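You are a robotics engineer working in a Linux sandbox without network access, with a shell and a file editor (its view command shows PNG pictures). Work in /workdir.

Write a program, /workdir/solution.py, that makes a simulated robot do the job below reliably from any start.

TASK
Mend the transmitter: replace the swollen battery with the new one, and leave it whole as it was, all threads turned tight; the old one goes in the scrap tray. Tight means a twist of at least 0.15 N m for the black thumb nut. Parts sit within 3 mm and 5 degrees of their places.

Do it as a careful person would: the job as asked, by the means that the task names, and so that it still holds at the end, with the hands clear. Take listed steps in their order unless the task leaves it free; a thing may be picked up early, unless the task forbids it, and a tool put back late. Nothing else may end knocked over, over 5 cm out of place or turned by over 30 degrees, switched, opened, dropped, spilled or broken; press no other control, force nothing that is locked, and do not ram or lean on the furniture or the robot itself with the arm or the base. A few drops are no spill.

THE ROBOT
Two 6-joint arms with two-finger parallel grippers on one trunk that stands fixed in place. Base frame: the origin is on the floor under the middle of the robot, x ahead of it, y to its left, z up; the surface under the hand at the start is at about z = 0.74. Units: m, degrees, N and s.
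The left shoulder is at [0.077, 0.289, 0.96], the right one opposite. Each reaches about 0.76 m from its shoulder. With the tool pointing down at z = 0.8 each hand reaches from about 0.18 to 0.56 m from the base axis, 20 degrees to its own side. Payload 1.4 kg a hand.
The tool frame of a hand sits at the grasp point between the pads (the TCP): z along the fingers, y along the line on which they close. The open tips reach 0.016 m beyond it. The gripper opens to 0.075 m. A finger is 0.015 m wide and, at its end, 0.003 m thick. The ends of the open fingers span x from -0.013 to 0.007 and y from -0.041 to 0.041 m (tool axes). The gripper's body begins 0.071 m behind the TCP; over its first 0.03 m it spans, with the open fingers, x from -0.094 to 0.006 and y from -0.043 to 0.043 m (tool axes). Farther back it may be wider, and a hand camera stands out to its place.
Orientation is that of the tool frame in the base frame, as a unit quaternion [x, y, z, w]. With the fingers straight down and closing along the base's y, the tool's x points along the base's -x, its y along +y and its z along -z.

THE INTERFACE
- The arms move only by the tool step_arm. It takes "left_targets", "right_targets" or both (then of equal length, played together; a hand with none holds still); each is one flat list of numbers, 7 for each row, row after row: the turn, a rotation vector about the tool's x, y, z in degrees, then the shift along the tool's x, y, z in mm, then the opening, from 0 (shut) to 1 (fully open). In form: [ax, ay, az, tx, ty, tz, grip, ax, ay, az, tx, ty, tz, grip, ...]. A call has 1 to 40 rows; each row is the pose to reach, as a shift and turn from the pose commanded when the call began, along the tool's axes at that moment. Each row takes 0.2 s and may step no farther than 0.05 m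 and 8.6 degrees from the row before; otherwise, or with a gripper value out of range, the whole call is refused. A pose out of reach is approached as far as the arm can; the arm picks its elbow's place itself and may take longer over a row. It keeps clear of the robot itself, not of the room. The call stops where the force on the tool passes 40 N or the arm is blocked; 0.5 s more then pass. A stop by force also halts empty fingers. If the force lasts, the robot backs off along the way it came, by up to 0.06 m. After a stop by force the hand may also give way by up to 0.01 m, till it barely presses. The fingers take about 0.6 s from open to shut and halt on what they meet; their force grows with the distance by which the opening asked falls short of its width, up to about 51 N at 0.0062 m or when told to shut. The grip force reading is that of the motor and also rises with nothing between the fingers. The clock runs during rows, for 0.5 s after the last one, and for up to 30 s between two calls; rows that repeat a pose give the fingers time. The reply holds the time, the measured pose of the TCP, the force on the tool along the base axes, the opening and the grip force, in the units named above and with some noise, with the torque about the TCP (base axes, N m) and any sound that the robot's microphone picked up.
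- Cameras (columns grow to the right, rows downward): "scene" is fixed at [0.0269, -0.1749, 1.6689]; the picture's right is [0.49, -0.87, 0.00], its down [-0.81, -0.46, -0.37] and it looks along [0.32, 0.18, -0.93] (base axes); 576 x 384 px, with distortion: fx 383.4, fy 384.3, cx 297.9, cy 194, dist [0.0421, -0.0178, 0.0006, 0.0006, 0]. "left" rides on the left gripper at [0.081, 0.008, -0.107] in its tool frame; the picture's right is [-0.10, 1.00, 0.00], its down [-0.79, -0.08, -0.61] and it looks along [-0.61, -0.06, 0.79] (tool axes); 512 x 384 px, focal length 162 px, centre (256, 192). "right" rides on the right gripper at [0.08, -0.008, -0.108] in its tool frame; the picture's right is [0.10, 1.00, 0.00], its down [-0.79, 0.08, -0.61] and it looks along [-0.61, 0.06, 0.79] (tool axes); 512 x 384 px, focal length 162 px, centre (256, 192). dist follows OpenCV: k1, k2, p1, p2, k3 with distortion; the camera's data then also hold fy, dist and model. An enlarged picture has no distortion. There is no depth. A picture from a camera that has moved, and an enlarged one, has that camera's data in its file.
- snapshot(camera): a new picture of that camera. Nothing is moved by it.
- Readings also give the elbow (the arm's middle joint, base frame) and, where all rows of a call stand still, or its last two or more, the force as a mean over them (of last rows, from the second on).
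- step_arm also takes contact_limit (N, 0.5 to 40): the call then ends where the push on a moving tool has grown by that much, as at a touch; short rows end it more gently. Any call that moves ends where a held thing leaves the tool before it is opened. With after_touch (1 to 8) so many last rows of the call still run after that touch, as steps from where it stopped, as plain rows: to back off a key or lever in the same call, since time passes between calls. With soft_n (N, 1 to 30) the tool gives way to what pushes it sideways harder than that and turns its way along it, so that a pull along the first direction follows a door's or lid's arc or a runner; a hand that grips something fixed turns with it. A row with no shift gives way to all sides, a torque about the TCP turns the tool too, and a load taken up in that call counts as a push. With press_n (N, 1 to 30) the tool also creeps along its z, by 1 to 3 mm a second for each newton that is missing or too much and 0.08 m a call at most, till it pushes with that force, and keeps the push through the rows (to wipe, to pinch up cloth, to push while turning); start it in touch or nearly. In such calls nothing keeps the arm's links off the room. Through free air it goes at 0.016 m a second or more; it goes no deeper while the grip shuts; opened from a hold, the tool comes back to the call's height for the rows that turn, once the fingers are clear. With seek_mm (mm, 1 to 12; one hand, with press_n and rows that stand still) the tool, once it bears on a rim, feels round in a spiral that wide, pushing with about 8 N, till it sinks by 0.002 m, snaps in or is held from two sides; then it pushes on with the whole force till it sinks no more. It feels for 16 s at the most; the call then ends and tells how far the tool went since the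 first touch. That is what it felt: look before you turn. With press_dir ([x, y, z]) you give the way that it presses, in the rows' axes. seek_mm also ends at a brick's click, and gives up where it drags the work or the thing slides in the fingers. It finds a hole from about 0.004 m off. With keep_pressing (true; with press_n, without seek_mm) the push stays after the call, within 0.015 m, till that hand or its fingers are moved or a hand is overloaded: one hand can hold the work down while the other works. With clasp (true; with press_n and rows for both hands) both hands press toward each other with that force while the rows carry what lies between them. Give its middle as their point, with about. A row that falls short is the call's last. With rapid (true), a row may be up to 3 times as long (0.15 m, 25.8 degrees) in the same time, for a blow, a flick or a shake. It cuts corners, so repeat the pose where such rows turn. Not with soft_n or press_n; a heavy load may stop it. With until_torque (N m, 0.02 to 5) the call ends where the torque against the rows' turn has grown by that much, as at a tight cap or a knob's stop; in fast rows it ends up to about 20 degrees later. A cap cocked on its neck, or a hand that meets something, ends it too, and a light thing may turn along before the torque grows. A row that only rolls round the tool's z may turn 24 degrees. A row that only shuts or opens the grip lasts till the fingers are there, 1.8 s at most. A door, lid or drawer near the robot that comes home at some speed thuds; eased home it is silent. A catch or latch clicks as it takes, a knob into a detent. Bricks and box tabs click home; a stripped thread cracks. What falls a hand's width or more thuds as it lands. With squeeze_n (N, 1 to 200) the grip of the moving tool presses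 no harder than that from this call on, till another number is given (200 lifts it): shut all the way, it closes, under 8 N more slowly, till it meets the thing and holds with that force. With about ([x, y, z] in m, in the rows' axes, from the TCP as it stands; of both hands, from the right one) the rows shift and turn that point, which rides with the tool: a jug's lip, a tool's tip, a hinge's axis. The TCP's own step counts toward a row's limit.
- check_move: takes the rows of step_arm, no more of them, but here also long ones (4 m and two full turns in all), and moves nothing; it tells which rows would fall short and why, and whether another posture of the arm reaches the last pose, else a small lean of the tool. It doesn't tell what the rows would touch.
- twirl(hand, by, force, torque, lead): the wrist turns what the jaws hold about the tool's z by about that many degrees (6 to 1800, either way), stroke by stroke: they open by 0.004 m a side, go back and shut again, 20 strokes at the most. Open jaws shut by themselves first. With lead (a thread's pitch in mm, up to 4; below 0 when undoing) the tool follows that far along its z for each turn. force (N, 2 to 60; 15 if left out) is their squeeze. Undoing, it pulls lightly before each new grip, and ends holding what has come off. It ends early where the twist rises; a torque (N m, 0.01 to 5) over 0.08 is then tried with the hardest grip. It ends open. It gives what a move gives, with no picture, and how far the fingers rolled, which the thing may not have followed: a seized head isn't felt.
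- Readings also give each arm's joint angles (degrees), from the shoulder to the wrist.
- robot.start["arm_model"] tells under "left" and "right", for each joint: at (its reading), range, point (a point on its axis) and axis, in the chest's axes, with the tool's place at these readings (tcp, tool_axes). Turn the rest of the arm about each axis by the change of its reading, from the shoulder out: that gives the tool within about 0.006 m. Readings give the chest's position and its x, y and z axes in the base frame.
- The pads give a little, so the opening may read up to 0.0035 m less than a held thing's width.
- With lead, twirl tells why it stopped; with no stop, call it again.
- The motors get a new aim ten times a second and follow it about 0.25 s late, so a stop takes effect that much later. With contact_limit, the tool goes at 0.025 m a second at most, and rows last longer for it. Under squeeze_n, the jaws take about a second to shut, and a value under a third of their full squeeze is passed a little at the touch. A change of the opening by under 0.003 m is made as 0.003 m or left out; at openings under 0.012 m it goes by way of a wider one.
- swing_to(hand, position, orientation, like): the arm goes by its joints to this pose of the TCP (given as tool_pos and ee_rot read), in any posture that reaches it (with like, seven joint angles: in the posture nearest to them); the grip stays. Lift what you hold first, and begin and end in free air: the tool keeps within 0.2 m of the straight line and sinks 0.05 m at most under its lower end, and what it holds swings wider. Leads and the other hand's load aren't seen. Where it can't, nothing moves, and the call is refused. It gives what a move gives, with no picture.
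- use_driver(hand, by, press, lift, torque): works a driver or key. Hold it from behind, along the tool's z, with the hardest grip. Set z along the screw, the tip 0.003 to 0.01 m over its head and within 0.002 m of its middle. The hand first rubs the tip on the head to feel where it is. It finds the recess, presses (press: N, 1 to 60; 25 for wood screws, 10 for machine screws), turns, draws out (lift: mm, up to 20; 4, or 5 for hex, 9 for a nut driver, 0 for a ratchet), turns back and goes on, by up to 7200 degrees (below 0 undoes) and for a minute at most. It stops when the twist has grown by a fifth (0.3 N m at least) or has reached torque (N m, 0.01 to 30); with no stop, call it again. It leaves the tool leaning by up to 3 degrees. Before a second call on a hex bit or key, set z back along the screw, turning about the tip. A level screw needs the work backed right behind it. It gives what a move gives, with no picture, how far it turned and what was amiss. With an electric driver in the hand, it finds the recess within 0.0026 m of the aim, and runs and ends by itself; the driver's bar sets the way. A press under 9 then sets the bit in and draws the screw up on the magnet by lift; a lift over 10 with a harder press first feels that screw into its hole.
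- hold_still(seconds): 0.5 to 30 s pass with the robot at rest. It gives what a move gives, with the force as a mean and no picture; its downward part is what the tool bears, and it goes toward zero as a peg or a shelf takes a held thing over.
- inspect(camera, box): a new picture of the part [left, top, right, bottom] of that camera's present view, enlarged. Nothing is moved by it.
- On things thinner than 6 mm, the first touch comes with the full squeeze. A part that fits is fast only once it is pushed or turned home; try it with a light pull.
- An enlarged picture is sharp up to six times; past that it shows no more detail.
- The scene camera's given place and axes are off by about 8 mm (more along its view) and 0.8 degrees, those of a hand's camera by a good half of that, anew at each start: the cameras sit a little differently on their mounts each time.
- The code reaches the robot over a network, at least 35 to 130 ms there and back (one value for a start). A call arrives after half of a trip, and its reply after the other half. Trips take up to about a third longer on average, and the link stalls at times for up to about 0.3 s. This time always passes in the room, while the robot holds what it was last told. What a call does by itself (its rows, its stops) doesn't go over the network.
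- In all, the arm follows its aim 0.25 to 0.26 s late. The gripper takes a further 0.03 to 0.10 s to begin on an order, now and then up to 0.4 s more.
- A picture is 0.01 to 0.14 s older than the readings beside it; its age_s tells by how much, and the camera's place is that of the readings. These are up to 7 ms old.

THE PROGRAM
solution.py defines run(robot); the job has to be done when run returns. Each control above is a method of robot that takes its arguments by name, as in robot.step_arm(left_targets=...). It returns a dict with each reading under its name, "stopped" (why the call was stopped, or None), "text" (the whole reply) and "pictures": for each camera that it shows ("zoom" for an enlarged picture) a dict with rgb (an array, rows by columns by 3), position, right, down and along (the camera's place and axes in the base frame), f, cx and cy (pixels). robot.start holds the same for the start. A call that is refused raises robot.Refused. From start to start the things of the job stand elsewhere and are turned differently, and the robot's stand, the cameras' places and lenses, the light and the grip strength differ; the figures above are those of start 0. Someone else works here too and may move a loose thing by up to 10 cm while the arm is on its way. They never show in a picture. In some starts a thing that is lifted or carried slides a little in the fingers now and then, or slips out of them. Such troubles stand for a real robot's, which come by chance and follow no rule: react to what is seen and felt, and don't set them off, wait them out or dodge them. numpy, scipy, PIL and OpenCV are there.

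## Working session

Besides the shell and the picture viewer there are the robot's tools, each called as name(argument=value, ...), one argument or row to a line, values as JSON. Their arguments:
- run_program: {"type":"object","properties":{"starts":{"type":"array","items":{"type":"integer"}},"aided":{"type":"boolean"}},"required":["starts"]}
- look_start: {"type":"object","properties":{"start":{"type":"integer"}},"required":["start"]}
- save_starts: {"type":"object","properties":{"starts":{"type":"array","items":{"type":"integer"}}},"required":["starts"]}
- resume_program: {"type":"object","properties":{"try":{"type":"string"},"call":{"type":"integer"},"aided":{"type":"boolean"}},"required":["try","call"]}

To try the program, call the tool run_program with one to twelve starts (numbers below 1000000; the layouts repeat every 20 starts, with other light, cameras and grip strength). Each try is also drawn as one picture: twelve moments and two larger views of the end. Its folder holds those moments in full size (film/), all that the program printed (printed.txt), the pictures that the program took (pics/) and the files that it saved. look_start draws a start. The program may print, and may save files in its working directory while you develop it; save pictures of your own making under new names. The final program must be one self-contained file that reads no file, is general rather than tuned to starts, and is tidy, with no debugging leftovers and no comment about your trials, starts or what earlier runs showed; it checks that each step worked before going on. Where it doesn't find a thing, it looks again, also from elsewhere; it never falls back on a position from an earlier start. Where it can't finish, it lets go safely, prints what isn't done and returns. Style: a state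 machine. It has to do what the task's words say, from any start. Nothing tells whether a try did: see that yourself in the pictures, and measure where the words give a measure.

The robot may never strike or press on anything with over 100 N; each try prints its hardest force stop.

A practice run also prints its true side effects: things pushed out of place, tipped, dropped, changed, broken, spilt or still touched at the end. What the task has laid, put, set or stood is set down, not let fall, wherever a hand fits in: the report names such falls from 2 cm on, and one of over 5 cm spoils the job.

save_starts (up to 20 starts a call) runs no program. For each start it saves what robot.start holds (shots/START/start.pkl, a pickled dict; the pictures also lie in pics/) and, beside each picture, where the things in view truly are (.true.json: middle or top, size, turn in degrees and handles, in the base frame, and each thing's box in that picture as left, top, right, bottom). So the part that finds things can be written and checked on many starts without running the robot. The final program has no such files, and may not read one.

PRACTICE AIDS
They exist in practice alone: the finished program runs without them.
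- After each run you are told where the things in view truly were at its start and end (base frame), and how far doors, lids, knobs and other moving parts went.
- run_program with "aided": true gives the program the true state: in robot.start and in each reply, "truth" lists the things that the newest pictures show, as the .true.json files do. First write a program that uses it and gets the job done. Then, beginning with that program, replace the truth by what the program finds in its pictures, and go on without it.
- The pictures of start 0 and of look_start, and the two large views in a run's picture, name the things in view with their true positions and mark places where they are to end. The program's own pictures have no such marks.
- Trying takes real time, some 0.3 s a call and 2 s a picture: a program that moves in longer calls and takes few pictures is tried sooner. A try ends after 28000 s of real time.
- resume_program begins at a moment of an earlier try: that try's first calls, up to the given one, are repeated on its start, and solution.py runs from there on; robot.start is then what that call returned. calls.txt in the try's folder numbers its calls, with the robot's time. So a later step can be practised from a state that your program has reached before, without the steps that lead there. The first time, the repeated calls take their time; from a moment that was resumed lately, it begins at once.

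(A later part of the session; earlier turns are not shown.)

```bash
cd /workdir && cat src/job.py
```

```text
from things import *


# ---------------------------------------------------------------- the job

CRUISE = TABLE + 105
POSTS = (55, 15, -25)                    # bearings from which an arm looks over the table
STROKE = np.linspace(-114, 114, 13)      # the hand's turn on a nut, anticlockwise
SURE = 0.6                               # the share of a thing's edges that must fit
TIGHT = 0.27                             # N m; the twist given to a nut, with a margin


def back(distance):
    return pose(None, (0, 0, -distance))


def down(force):
    return 0, 0, -force, 0, 0, 0


class Scene:
    """What is known of the things, and how it is brought up to date."""

    def __init__(self, robot):
        self.top = Top()
        self.arms = [Arm(robot, side, self.top) for side in ('left', 'right')]
        self.body, self.tray = Transmitter(), Tray()
        self.active, self.worker, self.failed = self.arms[1], None, []

    def others(self, *apart):
        """What stands on the table."""
        return [thing for thing in (self.body, self.tray, *self.body.parts)
                if thing.place == 'loose' and thing.pose is not None and thing not in apart]

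    def use(self, arm):
        """Only one arm is out over the table at a time."""
        if self.active not in (arm, None):
            self.active.travel(self.active.post(25, 230, 220), CRUISE + 30)
        self.active = arm

    def measure(self, arm, thing, guess, doubt, span=0, yaws=(0,), view=None):
        """The pose of a thing near the guess, in the camera's frame, and how well it fits. A look-alike does not count."""
        view = view or arm.picture(apply(guess, thing.corners(span)), 6)
        shape, covers = thing.shape, arm.covers(thing)
        if isinstance(thing, Round) and thing.place == 'loose' and span < 40 and not self.inside(guess):
            covers.append((self.body.solids, inv(arm.eye) @ self.body.pose))
        guess = inv(arm.eye) @ guess
        seen, quality = locate(view, shape, guess, covers, doubt, span, yaws)
        trace_fit(arm, thing.name, view, shape, guess, seen, covers, quality)
        return seen, quality * (thing is arm.load or (thing.is_itself(view, seen) and not self.is_other(thing, arm.eye @ seen)))

    def is_other(self, thing, T):
        """Whether what looks like the thing at T is its twin, or an antenna."""
        body = self.body
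        if isinstance(thing, Nut) and not self.inside(T) and body.clearance(np.array([[*T[:2, 3], TABLE + 10]])) < 4:
            return True
        return any(type(other) is type(thing) and other is not thing and gap(other.pose, T) < 15 for other in body.parts)

    def accept(self, arm, thing, seen):
        """Note where a thing was seen. If it lies flat on the table, it also shows how the camera leans."""
        T = arm.eye @ seen
        if thing is self.body or (seen[2, 3] < thing.sight and abs(T[2, 3] - TABLE) < 12 and tilt_of(T) < 7 and not self.inside(T)):
            arm.level(seen, TABLE)
            T = flat(*(arm.eye @ seen)[:3, 3], yaw_of(arm.eye @ seen))
        elif thing is self.tray:
            T = flat(*T[:2, 3], TABLE, yaw_of(T))
        thing.pose = T
        for part in self.body.parts:
            if thing is self.body and part.place == 'seat':
                part.pose = T @ part.seat

    def inside(self, T):
        """The transmitter or the tray, if T lies over one of them."""
        if self.body.pose is not None and self.body.plate.distance(self.body.pose, T[:3, 3]) == 0:
            return self.body
        if self.tray.pose is not None and self.tray.distance(self.tray.pose, T[:3, 3]) == 0:
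            return self.tray

    def look(self, arm, thing, span=0):
        """Measure a thing near where it was, and once more over a wider span if it fits poorly."""
        best = None, SURE
        for span in (span, span + 25):
            if best[1] < 0.75:
                yaws = (0, -6, 6) if span > 12 and len(thing.yaws) > 1 else (0,)
                best = max(best, self.measure(arm, thing, thing.pose, thing.doubt, span, yaws), key=lambda found: found[1])
        if best[0] is not None:
            self.accept(arm, thing, best[0])
        return best[0] is not None

    def see(self, arm, thing, span=0):
        if not self.look(arm, thing, span):
            raise Trouble(f'the {thing.name} is not where it was')

    def track(self, arm):
        """Follow the transmitter through a small move. False if the load hides too much of it."""
        body, covers = self.body, arm.covers()
        view, guess = arm.picture(apply(body.pose, body.corners()), 6), inv(arm.eye) @ body.pose
        seen, quality = fit(view, body.shape.seen_from(inv(guess)[:3, 3]), guess, covers, (ANY, ANY, 1, 0.1, 0.1, ANY), (9, 7, 5, 3, 3))
        trace_fit(arm, 'track', view, body.shape, guess, seen, covers, quality)
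        followed = quality > (0.36 if abs(yaw_of(inv(guess) @ seen)) < 1.2 else SURE)
        if followed:
            self.accept(arm, body, seen)
        return followed

    def see_load(self, arm, doubt=None):
        """Measure how the load sits in the fingers, where it may have slid. False if it is not made out."""
        part = arm.load
        for doubt, span in ((doubt or part.doubt_in_hand, 0), ((ANY, ANY, 8, 10, 10, part.doubt[5]), 12)):
            seen, quality = self.measure(arm, part, arm.tool @ arm.held, doubt, span)
            if quality > 0.52 and np.linalg.norm((arm.mount @ seen - arm.held)[:3, 3]) < 0.6 * part.size[0]:
                arm.held = arm.mount @ seen
                return True
        return False

    def overlook(self, thing, arm=None):
        """Look at a thing from above, with that arm or the nearer one."""
        arm = arm or min(self.arms, key=lambda arm: np.linalg.norm(arm.base[:2] - thing.pose[:2, 3]))
        self.use(arm)
        above = flat(*thing.pose[:3, 3], arm.bearing(thing.pose)) @ grasp(25, 0, 115, 0)
        arm.travel(arm.drawn_in(above[None])[0], CRUISE)
        if thing is not self.body or not self.look(arm, thing, 40):
            self.search(arm, thing)

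    def make_out(self, arm, thing, place, span):
        """Fit a thing, however it may lie, to an enlarged picture of a place."""
        eye, level = arm.eye, [(0, 0, 0)]
        view = arm.picture(place + at_height(disc(0, 0, span + 0.45 * max(thing.size)), -thing.patch[1], 10), 4)
        ways, steepest = itertools.product(thing.lies, [0], level), 12
        if isinstance(thing, Part) and thing.pose is not None and span < 100:
            ways, steepest = [*itertools.product(thing.lies, [0, 28], level), *itertools.product([0], [28], thing.slants)], 45
        best, ray = (SURE, None, thing.lie), (eye[:3, 3] - place) / (eye[2, 3] - place[2])
        for lie, rise, slant in ways:
            if best[0] > 0.88 - 0.03 * (best[2] > 0):
                break
            thing.lay(lie)
            guess = flat(*(place + ray * (TABLE + rise + thing.patch[1] - place[2]))[:2], TABLE + rise) @ pose(turn(slant))
            for yaws in np.array_split(thing.yaws, 2 if lie % 180 else 1):    # on its side it looks much the same both ways
                seen, quality = self.measure(arm, thing, guess, (ANY, ANY, 15, *thing.doubt[3:]), span, yaws, view)
                quality -= 0.06 * (lie > 0)
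                if quality > best[0] and tilt_of(eye @ seen) < steepest and abs((eye @ seen - guess)[2, 3]) < 55:
                    best = quality, seen, lie
        thing.lay(best[2])
        if best[1] is not None:
            self.accept(arm, thing, best[1])
        return best[1] is not None

    def spot(self, arm, view, thing, within=700):
        """Look closely at each patch in a wide view that could be the thing."""
        eye, (area, height), places = arm.eye, thing.patch, []
        for ray, size in view.blobs(thing.colour):
            way = eye[:3, :3] @ ray
            depth = (TABLE + height - eye[2, 3]) / min(way[2], -1e-3)
            place = eye[:3, 3] + depth * way
            if (depth * np.linalg.norm(way) < within and 0.3 < size * depth ** 2 / abs(way[2]) / area < 3
                    and self.top.bears(place) and not self.is_other(thing, pose(None, place))):
                places.append(place)
        places.sort(key=lambda place: np.linalg.norm(place - (eye if thing.pose is None else thing.pose)[:3, 3]))
        return any(self.make_out(arm, thing, place, thing.patch_span) for place in places[:4])

    def seek(self, arm, thing):
        """Look for a thing by its colour, then by its outline round where it was."""
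        view = arm.picture()
        if self.spot(arm, view, thing):
            return True
        if thing.pose is None:
            return False
        place = np.append(thing.pose[:2, 3], TABLE + thing.patch[1])
        return view.shows(apply(inv(arm.eye), place[None]))[0] and any(self.make_out(arm, thing, place, span) for span in (45, 110))

    def search(self, arm, thing):
        """Look for a thing from here, then from all the posts of both arms."""
        if self.seek(arm, thing):
            return
        for seeker in sorted(self.arms, key=lambda other: other is not arm):
            self.use(seeker)
            for bearing in sorted(POSTS, key=lambda bearing: 0 if thing.pose is None else gap(seeker.post(bearing), thing.pose)):
                seeker.travel(seeker.post(bearing), CRUISE + 30)
                if self.seek(seeker, thing):
                    return
        raise Missing(f'the {thing.name} is nowhere to be seen')

    def survey(self):
        """Look over the table with both hands, find the things and draw the map."""
        views, nearest = [], {thing: 800 for thing in (self.body, self.tray, self.body.new)}
        for arm in self.arms:
            self.use(arm)
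            arm.calibrate()
            levelled = False
            for bearing in POSTS:
                arm.travel(arm.post(bearing), CRUISE + 30)
                if arm.mount_quality < 0.85:
                    arm.calibrate()
                view = arm.picture()
                views.append((arm, arm.read, view))
                for thing, distance in nearest.items():
                    first = thing is self.body and not levelled
                    if self.spot(arm, view, thing, 800 if first else 0.85 * distance):
                        nearest[thing], levelled = np.linalg.norm((thing.pose - arm.eye)[:3, 3]), levelled or first
        for thing in nearest:
            if thing.pose is None:
                self.search(self.active, thing)
        for arm, read, view in views:
            eye = arm.true(read) @ arm.mount
            self.top.note(view, eye, arm.covers(), self.body)
        trace_survey(self, views)


class Planner(Scene):
    """Chooses arms, grasps and places by what they cost."""

    def strain(self, arm, tools, *apart):
        """The cost of working at each tool pose: infinite where the joints or the hand lack room, higher where it has failed."""
        spare = np.minimum(arm.spare(tools), arm.spare(tools @ back(30)))
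        points, before = (apply(tools @ back(distance), hand_points(50)) for distance in (0, 43))
        off_mount = np.minimum(*(np.maximum(P[..., 0] - MOUNT[0], P[..., 2] - MOUNT[1]) for P in (points, before)))
        off_tall = self.top.room(points)
        clear = (spare > 4) & (off_tall > 0) & (points[..., 4:, 2] > TABLE + 10).all(-1)
        clear &= (self.top.bears(points) | (np.abs(points[..., 1]) < 560)).all(-1)
        clear &= (off_mount[..., :-4].min(-1) > 5) & (off_mount[..., -2:].min(-1) > 0)
        cost = 100 / spare.clip(4, 25) + (45 - off_mount.min(-1)).clip(0) / 5 + 80 * (off_tall < 15)
        points = np.concatenate([points, before[..., -2:, :]], -2)
        for thing in self.others(*apart):
            room = np.maximum(thing.distance(thing.pose, points) - 6, points[..., 2] - TABLE - thing.size[2] - 4).min(-1)
            cost = cost + np.where(room > 0, 0, np.inf if thing is self.body else 60 - 5 * room)
        for failed in self.failed:
            cost = cost + 15 * (np.abs(tools - failed) < (0.3, 0.3, 0.3, 25)).all((-1, -2))
        return np.where(clear, cost, np.inf)

    def crowding(self, thing, poses):
        """The cost of laying a thing at each pose: infinite where it has no room."""
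        points = apply(poses, thing.dots())
        room = np.minimum(Top.at(self.top.to_edge, points) - 20, Top.at(self.top.to_tall, points) - 10)
        taken = [(other, other.pose) for other in self.others(thing)]
        taken += [(part, part.spot) for part in self.body.parts if part is not thing and part.spot is not None]
        for other, T in taken:
            room = np.minimum(room, other.distance(T, points))
        room = room.min(-1)
        return np.where(room > 14, (28 - room).clip(0), np.inf)

    def spots(self, arm, part):
        """The free poses of a part on the table near an arm, and their costs."""
        cells = Top.CELLS[::2, ::2].reshape(-1, 3)
        radius = np.linalg.norm(cells[:, :2] - arm.base[:2], axis=1)
        x, y, _ = cells[(radius > 240) & (radius < 540)].T
        poses = flat(x[:, None], y[:, None], TABLE, np.arange(0, 360, 30)).reshape(-1, 4, 4)
        costs = self.crowding(part, poses)
        return poses[costs < np.inf], costs[costs < np.inf]

    def goals(self, arm, part, to):
        """The poses at which a part may end, and their costs."""
        if to == 'table':
            poses, costs = self.spots(arm, part)
            other, = (other for other in self.arms if other is not arm)
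            shared = (540 - np.linalg.norm(poses[:, :2, 3] - other.base[:2], axis=1)).clip(0)
            hemmed = (110 - self.top.room(apply(poses, part.dots()))).clip(0)
            if part.lie:    # it is righted close by, and far from the table's edge
                far = (np.linalg.norm(poses[:, :2, 3] - arm.base[:2], axis=1) - 400).clip(0)
                edgy = (110 - Top.at(self.top.to_edge, poses[:, :3, 3])).clip(0)
                return poses @ part.righting, costs + gap(poses, part.pose) / 25 + hemmed / 15 + (far + edgy) / 5
            return poses, costs + gap(poses, self.body.pose) / 25 + shared / 12 + hemmed / 15
        if to == 'tray':
            return flat(*self.tray.pose[:2, 3], TABLE + self.tray.floor, np.arange(0, 360, 15)), np.zeros(24)
        turns = np.arange(0, 360, 30) if isinstance(part, Round) else np.zeros(1)
        return self.body.pose @ part.seat @ flat(0, 0, 0, turns), 0 * turns

    def puts(self, arm, part, to, goals, grip):
        """The cost of putting the part at each goal with this grasp."""
        poses, costs = goals
        host = {'seat': self.body, 'tray': self.tray}.get(to)
        return costs + self.strain(arm, poses @ grip, part, host) * (2 if to == 'seat' else 1)

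    def picks(self, arm, part, grasps):
        """The grasps that the arm can take on the part, the cheapest first."""
        grips, costs = map(np.array, zip(*grasps))
        tools = part.pose @ grips
        costs = costs + self.strain(arm, tools, part, self.body, self.inside(part.pose))
< truncated lines 277-592 >
...rt = self.arm, self.part
        self.reach(arm, part, self.grip @ pose(None, (5, 0, 0)), part.depth, part.ground)
        start, held = arm.tool, inv(arm.tool) @ part.pose
        for tilt, force in ((3, 4), (7, 7), (12, 10), (18, 13)):
            if 'pop' not in arm.heard:
                arm.move(start @ pose(None, (-5, 0, 0)) @ pose(turn([0, -tilt, 0])) @ pose(None, (5, 0, 0)), push=down(force))
        if 'pop' not in arm.heard:
            self.failed.append(start)
            raise Trouble(f'the {part.name} does not come out')
        arm.move(raised(arm.tool, 5))
        self.take(flat(*(arm.tool @ held)[:3, 3], yaw_of(part.pose)))
        return self.lift

    def stroke(self, way):
        """The joints for one turn of the hand on the nut, corrected by a look at both ends and the middle."""
        arm, nut, routes = self.arm, self.part, []
        yaws = arm.bearing(nut.pose) + way * STROKE

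        def poses(yaws):
            return flat(*nut.pose[:3, 3], yaws) @ grasp(0, 0, 5, 0)

        for k in (12, 6, 0):
            arm.go(arm.route(poses(np.linspace(arm.spin(), yaws[k], 8))), learn=0.3, rapid=True)
            self.see(arm, self.body, 6)
            routes.append(arm.route(poses(yaws)))
        weights = [np.interp(np.arange(13), (0, 6, 12), row) for row in np.eye(3)[::-1]]
        return list(np.einsum('rk,rkj->kj', weights, routes))

    def grip_nut(self, way):
        """Take the nut at the start of a stroke. The stroke is measured anew when the nut has strayed from it."""
        arm, nut = self.arm, self.part
        if self.route is not None:
            arm.go(self.route[::-1][np.abs(np.array(self.route)[::-1, 5] - arm.q[5]).argmin():], rapid=True)
            self.see(arm, self.body, 6)
            trace('stray', gap(arm.true(arm.forward(self.route[0])), nut.pose), gap(arm.tool, nut.pose))
        if self.route is None or gap(arm.true(arm.forward(self.route[0])), nut.pose) > 2.5:
            self.route = self.stroke(way)
        if gap(arm.tool, nut.pose) > 2.5:
            arm.settle(arm.true(arm.forward(self.route[0])), 2)
        arm.shut(nut)

    def unscrew(self):
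        """One stroke. From the turn on where the thread may end, a light lift tells whether the nut is free."""
        arm, nut = self.arm, self.part
        self.grip_nut(1)
        start = arm.spin()
        whole = arm.send(arm.aims_for(self.route[1:]), rapid=True)
        nut.turned += arm.spin() - start
        if whole and nut.turned > nut.full_turn:
            self.see(arm, self.body, 6)
            low = arm.tool[2, 3]
            arm.move(raised(arm.tool, 6), 3)
            self.see(arm, self.body, 6)
            rise = arm.tool[2, 3] - low
            trace('rise', rise)
            if rise > 3:
                nut.turned = nut.full_turn
                self.take(raised(nut.pose, nut.sunk + rise))
                return self.lift
            arm.go(self.route[-1:])
        arm.open(nut.opening)
        if nut.turned > 2 * nut.full_turn:
            raise Trouble('the nut does not come off')
        return self.unscrew

    # Delivering it.

    def carry(self):
        arm, part = self.arm, self.part
        self.use(arm)
        poses, costs = self.targets
        if self.to == 'table' and part.spot is not None and self.puts(arm, part, 'table', (part.spot, 0), inv(arm.held)) < np.inf:
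            poses, costs = part.spot[None], np.zeros(1)
        rolls = np.abs(arm.joints_for(poses @ inv(arm.held))[:, 5] - arm.q[5])
        costs = self.puts(arm, part, self.to, (poses, costs), inv(arm.held)) + rolls / 40
        if costs.min(initial=np.inf) == np.inf:
            if self.to == 'table':    # the grasp as it was planned does reach the table
                arm.held = inv(self.grip)
            raise Trouble(f'the {part.name} cannot be brought to the {self.to} in this grasp')
        self.goal = poses[costs.argmin()].copy()
        above = self.goal @ flat(0, part.aside, 45) if self.to == 'seat' else raised(self.goal, 35)
        self.failed.append(self.goal @ inv(arm.held))
        arm.travel(arm.drawn_in((above @ inv(arm.held))[None])[0], CRUISE)
        self.failed.pop()
        self.see_load(arm)
        host = {'seat': self.body, 'tray': self.tray}.get(self.to)
        if host:
            before = host.pose
            if not self.look(arm, host, 30):
                self.search(arm, host)
            if gap(before, host.pose) > 25 or self.active is not arm or gap(arm.tool @ arm.held, above) > 100:
                self.targets = self.goals(arm, part, self.to)
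                return self.carry
        return self.insert if self.to == 'seat' else self.set_down

    def set_down(self):
        arm, part = self.arm, self.part
        if self.to == 'tray':
            self.goal[:2, 3] = self.tray.pose[:2, 3]
        arm.move(raised(self.goal, 7) @ inv(arm.held), 10)
        if not arm.touch_down(30):
            raise Trouble(f'the {part.name} meets no ground')
        trace('ground', (arm.tool @ arm.held)[2, 3] - self.goal[2, 3])
        if (arm.tool @ arm.held)[2, 3] > self.goal[2, 3] + (22 if part.lie else 15 if self.to == 'tray' else 10):
            self.top.block(apply(self.goal, part.dots()))
            part.spot = None
            raise Trouble(f'something lies under the {part.name}')
        return self.release

    def offset(self, T):
        """The part's pose T in the frame of its seat; a round part may be turned any way."""
        T = inv(self.body.pose @ self.part.seat) @ T
        return T @ flat(0, 0, 0, -yaw_of(T)) if isinstance(self.part, Round) else T

    def above_seat(self, height, aside=0):
        """The tool's pose that holds the load at that height over its seat."""
        arm, seat = self.arm, self.body.pose @ self.part.seat
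        yaw = yaw_of(inv(seat) @ arm.tool @ arm.held) if isinstance(self.part, Round) else 0
        return seat @ flat(0, aside, height, yaw) @ inv(arm.held)

    def heights(self):
        """How high the load's keys are over the level at which they engage."""
        return apply(self.offset(self.arm.tool @ self.arm.held), self.part.keys)[:, 2] - self.part.entry

    def misses(self, q):
        """Where the load's keys would pass that level in a dip from the joints q, counted from their marks."""
        arm, part = self.arm, self.part
        high, low = (apply(self.offset(arm.true(arm.forward(q + (0, dip, 0, 0, 0, 0))) @ arm.held), part.keys) for dip in (0, 0.5))
        return (high + (low - high) * (high[:, 2:] - part.entry) / (high - low)[:, 2:] - part.keys)[:, :2]

    def align(self, bias):
        """Bring the load just over its seat. The last millimetres are the wrist's, a joint at a time where that will do."""
        arm, part = self.arm, self.part
        for _ in range(14):
            if not self.track(arm):
                arm.move(self.above_seat(part.entry + 12, part.aside / 2), 6)
                self.see(arm, self.body, 10)
            miss, heights = self.misses(arm.q) - bias, self.heights()
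            trace('align', self.offset(arm.tool @ arm.held), 'miss', miss.ravel(), 'h', heights)
            if np.abs(miss).max() > 4 or tilt_of(self.offset(arm.tool @ arm.held)) > 1.6 or not 0.4 < heights.min() / part.hover < 1.8:
                arm.move(self.above_seat(part.entry + part.hover), 6, learn=0.3)
                arm.creep(np.zeros(6))
            elif np.linalg.norm(miss, axis=1).max() < part.play:
                return
            else:
                steps = np.diag([0.1, 0.1, 0.4]) @ np.eye(6)[3:]
                effects = np.array([(self.misses(arm.q + step) - bias - miss).ravel() for step in steps])
                shares = np.linalg.lstsq(effects.T, -miss.ravel(), rcond=None)[0]
                gains = np.abs(shares) * np.abs(effects).max(1)
                arm.creep(0.7 * (shares * (gains >= min(0.6 * part.play, gains.max()))) @ steps)
        if np.abs(self.misses(arm.q)).max() > 6:
            raise Trouble(f'the {part.name} cannot be brought over its seat')

    def insert(self):
        """Dip the load at its seat till it goes in; each new attempt aims a little differently."""
        arm, part = self.arm, self.part
        arm.move(self.above_seat(part.entry + 10), 10, learn=0.3)
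        for attempt in range(10):
            if not self.see_load(arm):
                raise Trouble(f'the {part.name} is not made out in the fingers')
            self.align(turn([0, 0, 137.5 * attempt])[:2, 0] * 0.45 * np.sqrt(max(0, attempt - 1)))
            trace_look(self)
            arm.dip(self.heights().max() + 3.5)
            self.see_load(arm)
            self.track(arm)
            trace('dipped', self.offset(arm.tool @ arm.held), self.heights())
            trace_look(self)
            if self.heights().max() < -1 and np.abs(self.misses(arm.q)).max() < 5:
                arm.move(self.above_seat(max(part.entry - 6, part.sunk + 1)), 3)
                for _ in range(3):
                    arm.touch_down(part.entry + 3)
                    self.track(arm)
                    trace('sunk', self.offset(arm.tool @ arm.held))
                    trace_look(self)
                    if self.offset(arm.tool @ arm.held)[2, 3] < part.sunk + part.slack:
                        return self.press if part.snaps else self.release
            sight, error = (arm.tool @ arm.held - arm.eye)[:3, 3], self.heights()[0] - 0.5
            if isinstance(part, Round) and 1 < abs(error) < 6:    # it stands on its pin, which shows how far it is from the camera
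                arm.held = inv(arm.tool) @ pose(None, -sight * error / sight[2]) @ arm.tool @ arm.held
            arm.move(raised(arm.tool, part.hover - self.heights().min()), 4)
            arm.creep(np.zeros(6))
        raise Trouble(f'the {part.name} does not go in')

    def regrip(self):
        """Take hold anew of a part that lies in its seat but has not snapped."""
        self.reach(self.arm, self.part, raised(self.grip, 3), self.part.depth)
        self.take(self.part.pose)
        return self.press

    def press(self):
        """Push a part home, harder each time, till its snap is heard."""
        arm, part = self.arm, self.part
        for force in part.forces:
            if 'snap' not in arm.heard:
                arm.press(force)
                trace_look(self)
        part.presses += 1
        part.silent = 'snap' not in arm.heard
        part.fast = not part.silent or part.presses > 3
        self.failed += [arm.tool] * (not part.fast)
        return self.release

    def release(self):
        arm, part = self.arm, self.part
        part.pose, arm.load, part.spot = arm.tool @ arm.held, None, None
        arm.open(part.opening)
        part.place = 'seat' if part.fast else 'loose'
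        arm.move(arm.tool @ back(part.depth + 12), 10)
        if part.amiss:
            return self.behold
        if not part.fast:
            self.review(part)
        part.unsure = isinstance(part, Nut) and self.to == 'seat' and part.place == 'loose'
        return self.plan

    def seating(self, part, expected):
        """How high over its seat the camera finds a part; infinite if it is not in line with it."""
        arm, seat = self.arm, self.body.pose @ part.seat
        seen, quality = self.measure(arm, part, raised(seat, expected), (2, 2, 2, 1, 1, part.doubt[5]), 3)
        if quality < SURE:
            return np.inf
        off, eye = inv(seat) @ arm.eye @ seen, (inv(seat) @ arm.eye)[:3, 3]
        place, ray = off[:3, 3], off[:3, 3] - eye
        if part.size[0] < 30:    # the distance of a small thing is unsure, its direction is not
            place, off = place - ray * (place[:2] @ ray[:2]) / (ray[:2] @ ray[:2]), off @ flat(0, 0, 0, -yaw_of(off))
        trace('seating', part.name, place, turn_of(off))
        trace_truth(part.name[-5:])
        return place[2] if np.linalg.norm(place[:2]) < 3 and np.linalg.norm(turn_of(off)) < 4 else np.inf

    def review(self, part):
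        """Look where a part has come to lie, and name its place."""
        arm, body = self.arm, self.body
        if self.inside(part.pose) is body:
            relative = inv(body.pose) @ part.pose
            if part is not body.plate:
                self.see(arm, body)
            part.pose = body.pose @ relative
            if abs(self.seating(part, part.sunk) - part.sunk) < part.slack:
                part.place, part.pose = 'seat', body.pose @ part.seat
                part.fast = not part.snaps and not isinstance(part, Nut)
                if part is body.board and body.pad.fast and self.seating(body.pad, 0) > body.pad.slack:
                    body.pad.place, body.pad.fast = 'loose', False
                return
        self.see(arm, part, 6)
        if self.inside(part.pose) is self.tray:
            part.place = 'tray'

    def screw(self):
        """One quick stroke, as long as the thread has that much left."""
        arm, nut = self.arm, self.part
        if nut.turned < np.ptp(STROKE) + 100:
            return self.tighten
        self.grip_nut(-1)
        start = arm.spin()
        whole = arm.send(arm.aims_for(self.route[1:], down(2)), rapid=True, until_torque=0.18)
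        nut.turned += arm.spin() - start
        trace('screwed', nut.turned, arm.twist())
        bears = not whole or arm.twist() > 0.18
        arm.open(nut.opening)
        return self.tighten if bears else self.screw

    def tighten(self):
        """One slow stroke, in shorter steps once the nut bears, till the wrist feels it tight."""
        arm, nut = self.arm, self.part
        self.grip_nut(-1)
        start, route, k, twists = arm.spin(), np.array(self.route).T, 0, [0, 0]
        while k < len(STROKE) - 1 and np.mean(twists[-2:]) < TIGHT:
            k += 1 if twists[-1] < 0.1 else 0.3
            if not arm.send(arm.aims_for([np.array([np.interp(k, range(len(STROKE)), joint) for joint in route])], down(3))):
                break
            twists.append(arm.twist())
        nut.turned += arm.spin() - start
        trace('twists', nut.turned, [float(t) for t in twists], arm.width)
        arm.open(nut.opening)
        if np.mean(twists[-2:]) >= TIGHT:
            return self.check_nut
        if nut.turned < -nut.full_turn:
            nut.turned = nut.full_turn
            raise Trouble('the nut does not get tight')
        return self.screw

    def check_nut(self):
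        """A tight nut must be down on the plate, and the plate down on the housing."""
        arm, nut = self.arm, self.part
        arm.move(arm.tool @ back(20), 10)
        self.see(arm, self.body, 6)
        if self.seating(nut, 0) > 3:
            raise Trouble('the nut is not down on the plate')
        nut.fast = True
        if nut.turned > 700:
            self.body.new.fast = False
            raise Trouble('the plate stands too high, so the transmitter is opened again')
        nut.turned = 0
        return self.plan


def run(robot):
    job = Job(robot)
    job.run(job.prepare)
```

```bash
cd /workdir && sed -n 275,595p src/job.py
```

```text
        tools = part.pose @ grips
        costs = costs + self.strain(arm, tools, part, self.body, self.inside(part.pose))
        if part.place == 'loose' and part is not self.body:
            points = apply(tools, hand_points(part.opening))
            points[:, :2, 2] += 14    # the tips may stand on the transmitter
            room = self.body.clearance(points)
            costs += np.where(room > -12, 6 * (9 - room).clip(0), np.inf)
        return [(costs[k], grips[k]) for k in costs.argsort() if costs[k] < np.inf]

    def choose(self, part, to):
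        """The arm, grasp, destination and goals for an errand, or for its first leg if it needs two."""
        arms = self.arms if isinstance(part, Battery) else [self.worker]
        if part.lie == 180:    # it can be toppled any way
            poses = part.pose @ flat(0, 0, 0, np.arange(0, 360, 15 if isinstance(part, Round) else 180))
            part.pose = poses[np.min([self.strain(arm, poses @ grip, part) for arm in arms for grip, _ in part.grasps], 0).argmin()]
        ends = {arm: self.goals(arm, part, to) for arm in arms}
        grasps = part.grasps + part.far_grasps * (part.place == 'loose')
        options = [(np.inf,)]
        for arm in arms:
            for cost, grip in self.picks(arm, part, part.grasps if to == 'seat' else grasps)[:3 if to == 'table' else None]:
                options.append((cost + self.puts(arm, part, to, ends[arm], grip).min(initial=np.inf), arm, grip, to, ends[arm]))
        if min(option[0] for option in options) > (30 if to != 'table' else 1000):
            lasts = [(arm, grip, cost + self.puts(arm, part, to, ends[arm], grip).min(initial=np.inf))
                     for arm in arms for grip, cost in part.grasps]
            for arm in self.arms:
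                picks = self.picks(arm, part, grasps)[:3]
                if picks:
                    poses, costs = self.spots(arm, part)
                    seconds = [cost + self.strain(second, poses @ grip, part) for second, grip, cost in lasts if cost < np.inf]
                    goals = poses, costs + np.min(seconds + [costs + np.inf], 0) + gap(poses, part.pose) / 100
                    options += [(10 + cost + self.puts(arm, part, 'table', goals, grip).min(initial=np.inf), arm, grip, 'table', goals)
                                for cost, grip in picks]
        cost, *plan = min(options, key=lambda option: option[0])
        if cost == np.inf:
            raise Trouble(f'no way is seen to bring the {part.name} to the {to}')
        trace('plan', part.name, to, cost, plan[0].side, plan[1], plan[2])
        return plan

    def labour(self, arm, poses):
        """The worst strain of the work on the transmitter at each pose."""
        worst = []
        for part in (self.body.plate, self.body.board, self.body.old):
            worst.append(np.min([self.strain(arm, poses @ part.seat @ grip, *self.others()) for grip, _ in part.grasps[:3]], 0))
        for part in self.body.knobs + self.body.nuts:
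            seats = poses @ part.seat
            turns = [flat(*np.moveaxis(seats[..., :3, 3], -1, 0), arm.bearing(seats) + yaw) @ grasp(0, 0, 6, 0) for yaw in (-75, 0, 75)]
            strains = [self.strain(arm, tools, *self.others()) for tools in turns]
            worst.append(np.max(strains, 0) if isinstance(part, Nut) else np.min(strains, 0))
        return np.max(worst, 0)

    def workplace(self):
        """The arm that is to do the work, and where the transmitter has to stand for it."""
        body = self.body
        strains = [(min(self.labour(arm, body.pose), 1000) + 8 * (self.worker not in (arm, None)), arm) for arm in self.arms]
        strain, arm = min(strains, key=lambda option: option[0])
        trace('labour', [self.labour(arm, body.pose).round(1) for arm in self.arms])
        if strain < 11 or not all(nut.fast for nut in body.nuts):
            return arm, body.pose
        x, y, yaw = (axis.ravel() for axis in np.meshgrid(np.arange(-200, 101, 20), np.arange(-200, 201, 20), np.arange(-60, 61, 15)))
        poses, halfway = (flat(body.pose[0, 3] + k * x, body.pose[1, 3] + k * y, TABLE, yaw_of(body.pose) + k * yaw) for k in (1, 0.5))
        costs = self.crowding(body, poses) / 2 + np.hypot(x, y) / 12 + np.abs(yaw) / 8
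        free = (costs < np.inf) & (self.crowding(body, halfway) <= max(14, self.crowding(body, body.pose)))
        poses, costs, options = poses[free], costs[free], [(3 * strain + 20, arm, body.pose)]
        for arm in self.arms:
            for cost, grip in self.picks(arm, body, body.grasps)[:2] * len(poses[:1]):
                total = cost + costs + 3 * self.labour(arm, poses) + self.strain(arm, poses @ grip, body)
                options.append((total.min(), arm, poses[total.argmin()]))
        cost, arm, goal = min(options, key=lambda option: option[0])
        trace('workplace', cost, arm.side, goal)
        return arm, goal

    def reserve(self):
        """Keep places for the big parts before the small ones are laid down."""
        for part in (self.body.plate, self.body.board):
            goals = self.goals(self.worker, part, 'table')
            costs = self.puts(self.worker, part, 'table', goals, part.grasps[0][0])
            if part.place == 'seat' and costs.min(initial=np.inf) < np.inf:
                part.spot = goals[0][costs.argmin()]


class Job(Planner):
    """The state machine: each state is a method that returns the next one."""

    def __init__(self, robot):
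        super().__init__(robot)
        self.home = self.bench = None
        self.arm = self.part = self.to = self.grip = self.targets = self.goal = self.route = None
        self.troubles = self.errands = 0

    def run(self, state):
        while state:
            trace_state(self, state)
            try:
                state = state()
            except Exception as trouble:
                print(f'{state.__name__}: {trouble}')
                trace_error(trouble)
                self.troubles += 9 if isinstance(trouble, Missing) else 1
                state = self.report if state == self.finish else self.recover if self.troubles < 30 else self.finish

    def to_do(self):
        """The parts that are still to be handled, in order, each with the place it is to go to."""
        body, errands = self.body, [(part, 'table') for part in self.body.parts if part.amiss]
        layers = body.knobs + body.nuts + [body.plate, body.board]
        if body.old.place != 'tray' or not body.new.fast:
            strays = [part for part in body.parts if part.place == 'loose' and part.pose is not None and part is not body.old]
            errands += [(part, 'table') for part in strays if self.inside(part.pose) is body]
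            errands += [(part, 'table') for part in layers if part.place == 'seat']
            errands += [(body.old, 'tray')] * (body.old.place != 'tray')
        return errands + [(part, 'seat') for part in [body.new, body.board, body.pad, body.plate] + body.nuts + body.knobs if not part.fast]

    # Before and after the work.

    def prepare(self):
        self.survey()
        self.overlook(self.body)
        return self.arrange

    def arrange(self):
        """Choose the arm for the work. If the transmitter has to be moved for it, note where it belongs."""
        self.body.plate.spot = self.body.board.spot = None
        self.worker, self.bench = self.workplace()
        if self.bench is self.body.pose:
            return self.lay_out
        if self.home is None:
            self.home = self.body.pose
        return self.slide

    def slide(self):
        """Take the transmitter by its lug and slide it to the bench, bearing half of its weight."""
        arm, body = self.worker, self.body
        self.use(arm)
        options = [(cost + self.strain(arm, self.bench @ grip, body), grip) for cost, grip in self.picks(arm, body, body.grasps)]
        cost, grip = min(options + [(np.inf, None)], key=lambda option: option[0])
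        if cost == np.inf:
            raise Trouble('the lug is out of reach')
        arm.grip = body.opening
        arm.travel(body.pose @ grip @ back(45), CRUISE)
        self.see(arm, body, 30)
        self.reach(arm, body, grip, 14)
        for _ in range(3):
            goal = self.bench @ inv(body.pose) @ arm.tool
            way = (goal - arm.tool)[:2, 3]
            arm.move(goal, 7, push=(*(3 * way / np.linalg.norm(way)), 3, 0, 0, 0))
            body.pose = arm.tool @ inv(grip)
            self.see(arm, body, 10)
            if gap(body.pose, self.bench) < 10:
                break
        arm.open(body.opening)
        arm.move(arm.tool @ back(45))
        self.see(arm, body, 10)
        return self.lay_out if self.to_do() else self.finish

    def lay_out(self):
        self.bench = self.body.pose
        self.reserve()
        trace_map(self)
        return self.plan

    def finish(self):
        """Lay down whatever is held, and take the hands away."""
        arm = self.active
        if arm.load:
            arm.touch_down(300)
            arm.load.place, arm.load = 'loose', None
        arm.open(min(OPEN, arm.width + 12))
        self.use(None)
        return self.report

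    def report(self):
        for part, to in self.to_do():
            print(f'Not done: the {part.name} is still to go to the {to}.')
        silent = [part for part in self.body.parts if part.silent and part.fast]
        for part in silent:
            print(f'Not sure: the {part.name} lies in its seat, but it was not heard to snap home.')
        if not self.to_do() and not silent:
            print('The battery is changed and the transmitter is whole.')

    def recover(self):
        """Get clear of the work, and see how things stand."""
        arm, part, lost = self.active, self.part, self.active.has_lost_load()
        if lost:
            part.place, part.pose, arm.load = 'loose', flat(*(arm.tool @ arm.held)[:2, 3], TABLE), None
        if 'pop' in arm.heard:
            part.fast = False
        if not arm.load:
            arm.open(min(OPEN, max(arm.grip, arm.width + 12, 50 * lost)))
        arm.rise(CRUISE)
        if self.worker is None:
            return self.prepare
        if arm.load:
            poses, costs = self.spots(arm, part)
            self.to, self.targets = 'table', (poses, costs + gap(poses, arm.tool) / 25)
            return self.carry
        if not lost:
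            self.overlook(self.body, self.worker)
        return self.find if part is not None and part.place == 'loose' else self.plan

    def find(self):
        self.search(self.active, self.part)
        return self.behold

    def behold(self):
        """See from above how the part lies."""
        self.overlook(self.part)
        return self.examine if isinstance(self.part, Nut) and not self.part.lie else self.plan

    def examine(self):
        """Only a look from low down shows on which end a nut stands. If there is no room for that, it is moved first."""
        arm, nut = self.active, self.part
        for _ in range(2):
            tools = nut.pose @ nut.low_views
            sights = apply(tools, np.linspace(arm.mount[:3, 3], (-60, 0, 110), 14))
            room = np.min([other.distance(other.pose, sights).min(1) for other in self.others(nut)], 0)
            costs = np.where(room > 8, self.strain(arm, tools, nut) + (30 - room).clip(0), np.inf)
            if costs.min() > 50:
                break
            self.failed.append(tools[costs.argmin()])
            arm.grip = 50
            arm.travel(tools[costs.argmin()], CRUISE)
            width = nut.top_width(arm.picture(apply(nut.pose, nut.corners(10)), 6), inv(arm.eye) @ nut.pose)
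            trace('ends', width)
            trace_truth('nut', '-')
            if 11 < width < 14.5 or 16 < width < 22:
                nut.lay(180 * (width < 15))
                nut.unsure = False
                self.failed.pop()
                return self.plan
        nut.unsure = not nut.unsure
        return self.plan

    # Fetching a part.

    def plan(self):
        self.errands += 1
        for arm in self.arms:
            arm.heard = ''
        if self.errands > 80 or (not self.to_do() and self.home is None):
            return self.finish
        if not self.to_do():
            self.bench = self.home
            moved = gap(self.body.pose, self.home) > 30 or abs(yaw_of(inv(self.home) @ self.body.pose)) > 15
            return self.slide if moved else self.finish
        if gap(self.body.pose, self.bench) > 45:
            return self.arrange
        self.part, to = self.to_do()[0]
        self.arm, self.grip, self.to, self.targets = self.choose(self.part, to)
        self.route = None
        return self.approach

    def approach(self):
        arm, part, before = self.arm, self.part, self.part.pose
        self.use(arm)
        arm.grip = part.opening
        self.failed.append(part.pose @ self.grip)
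        arm.travel(arm.drawn_in((part.pose @ self.grip @ back(part.depth + 25))[None])[0], CRUISE)
        thing = self.body if part.place == 'seat' else part
        if not self.look(arm, thing, 30):
            self.search(arm, thing)
            return self.plan
        self.failed.pop()
        if gap(before, part.pose) > 25 or arm.spare(part.pose @ self.grip) < 4:
            return self.plan
        if part.place == 'seat' and isinstance(part, Nut):
            arm.move(part.pose @ self.grip @ back(5), 10)
            return self.screw if self.to == 'seat' else self.unscrew
        if part.place == 'seat' and part.snaps:
            return self.regrip if self.to == 'seat' else self.pry if part.fast else self.pick
        return self.pick

    def reach(self, arm, thing, grip, above, ground=None):
        """Lower the open fingers round a thing from that far above, to the ground if its height is given, and shut them."""
        self.failed.append(thing.pose @ grip)
        arm.move(thing.pose @ grip @ back(above + 4), 12)
        self.see(arm, self.body if thing.place == 'seat' else thing)
        goal = thing.pose @ grip
        arm.settle(goal @ back(above + 4), 1.5)
        if ground is not None:
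            goal = raised(goal, ground + 4 - apply(grip, hand_points(thing.opening)[:2])[:, 2].min())
        arm.move(goal, 6)
        arm.settle(goal, 1.2)
        if ground is not None and not arm.touch_down(12):
            raise Trouble(f'the fingers meet no ground beside the {thing.name}')
        arm.shut(thing)
        self.failed.pop()

    def take(self, T):
        """Note that the fingers hold the part, which is at T."""
        arm, part = self.arm, self.part
        arm.load, arm.held, part.place, part.fast = part, inv(arm.tool) @ T, 'hand', False

    def pick(self):
        arm, part = self.arm, self.part
        if isinstance(part, Round):
            self.reach(arm, part, self.grip, part.depth, 0)
            self.take(arm.tool @ inv(self.grip))
            self.see_load(arm, (5, 1, 0.3, 1, 1, 0.1))
        else:
            self.reach(arm, part, self.grip, part.depth)
            self.take(part.pose)
        return self.lift

    def lift(self):
        arm, part = self.arm, self.part
        host = self.inside(arm.tool @ arm.held)
        arm.move(raised(arm.tool, part.entry + 8), 4)
        self.see_load(arm)
        if host is self.body and part.snaps:
            self.see(arm, self.body, 6)
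            if self.offset(arm.tool @ arm.held)[2, 3] < 4:
                arm.touch_down(40)
                arm.load, arm.heard, part.place, part.fast = None, '', 'seat', True
                raise Trouble(f'the {part.name} sticks in the housing')
        return self.carry

    def pry(self):
        """Lever a part out of its push fit: the fingertips bear on the transmitter, so that it stays down."""
        arm, part = self.arm, self.part
        self.reach(arm, part, self.grip @ pose(None, (5, 0, 0)), part.depth, part.ground)
        start, held = arm.tool, inv(arm.tool) @ part.pose
        for tilt, force in ((3, 4), (7, 7), (12, 10), (18, 13)):
```

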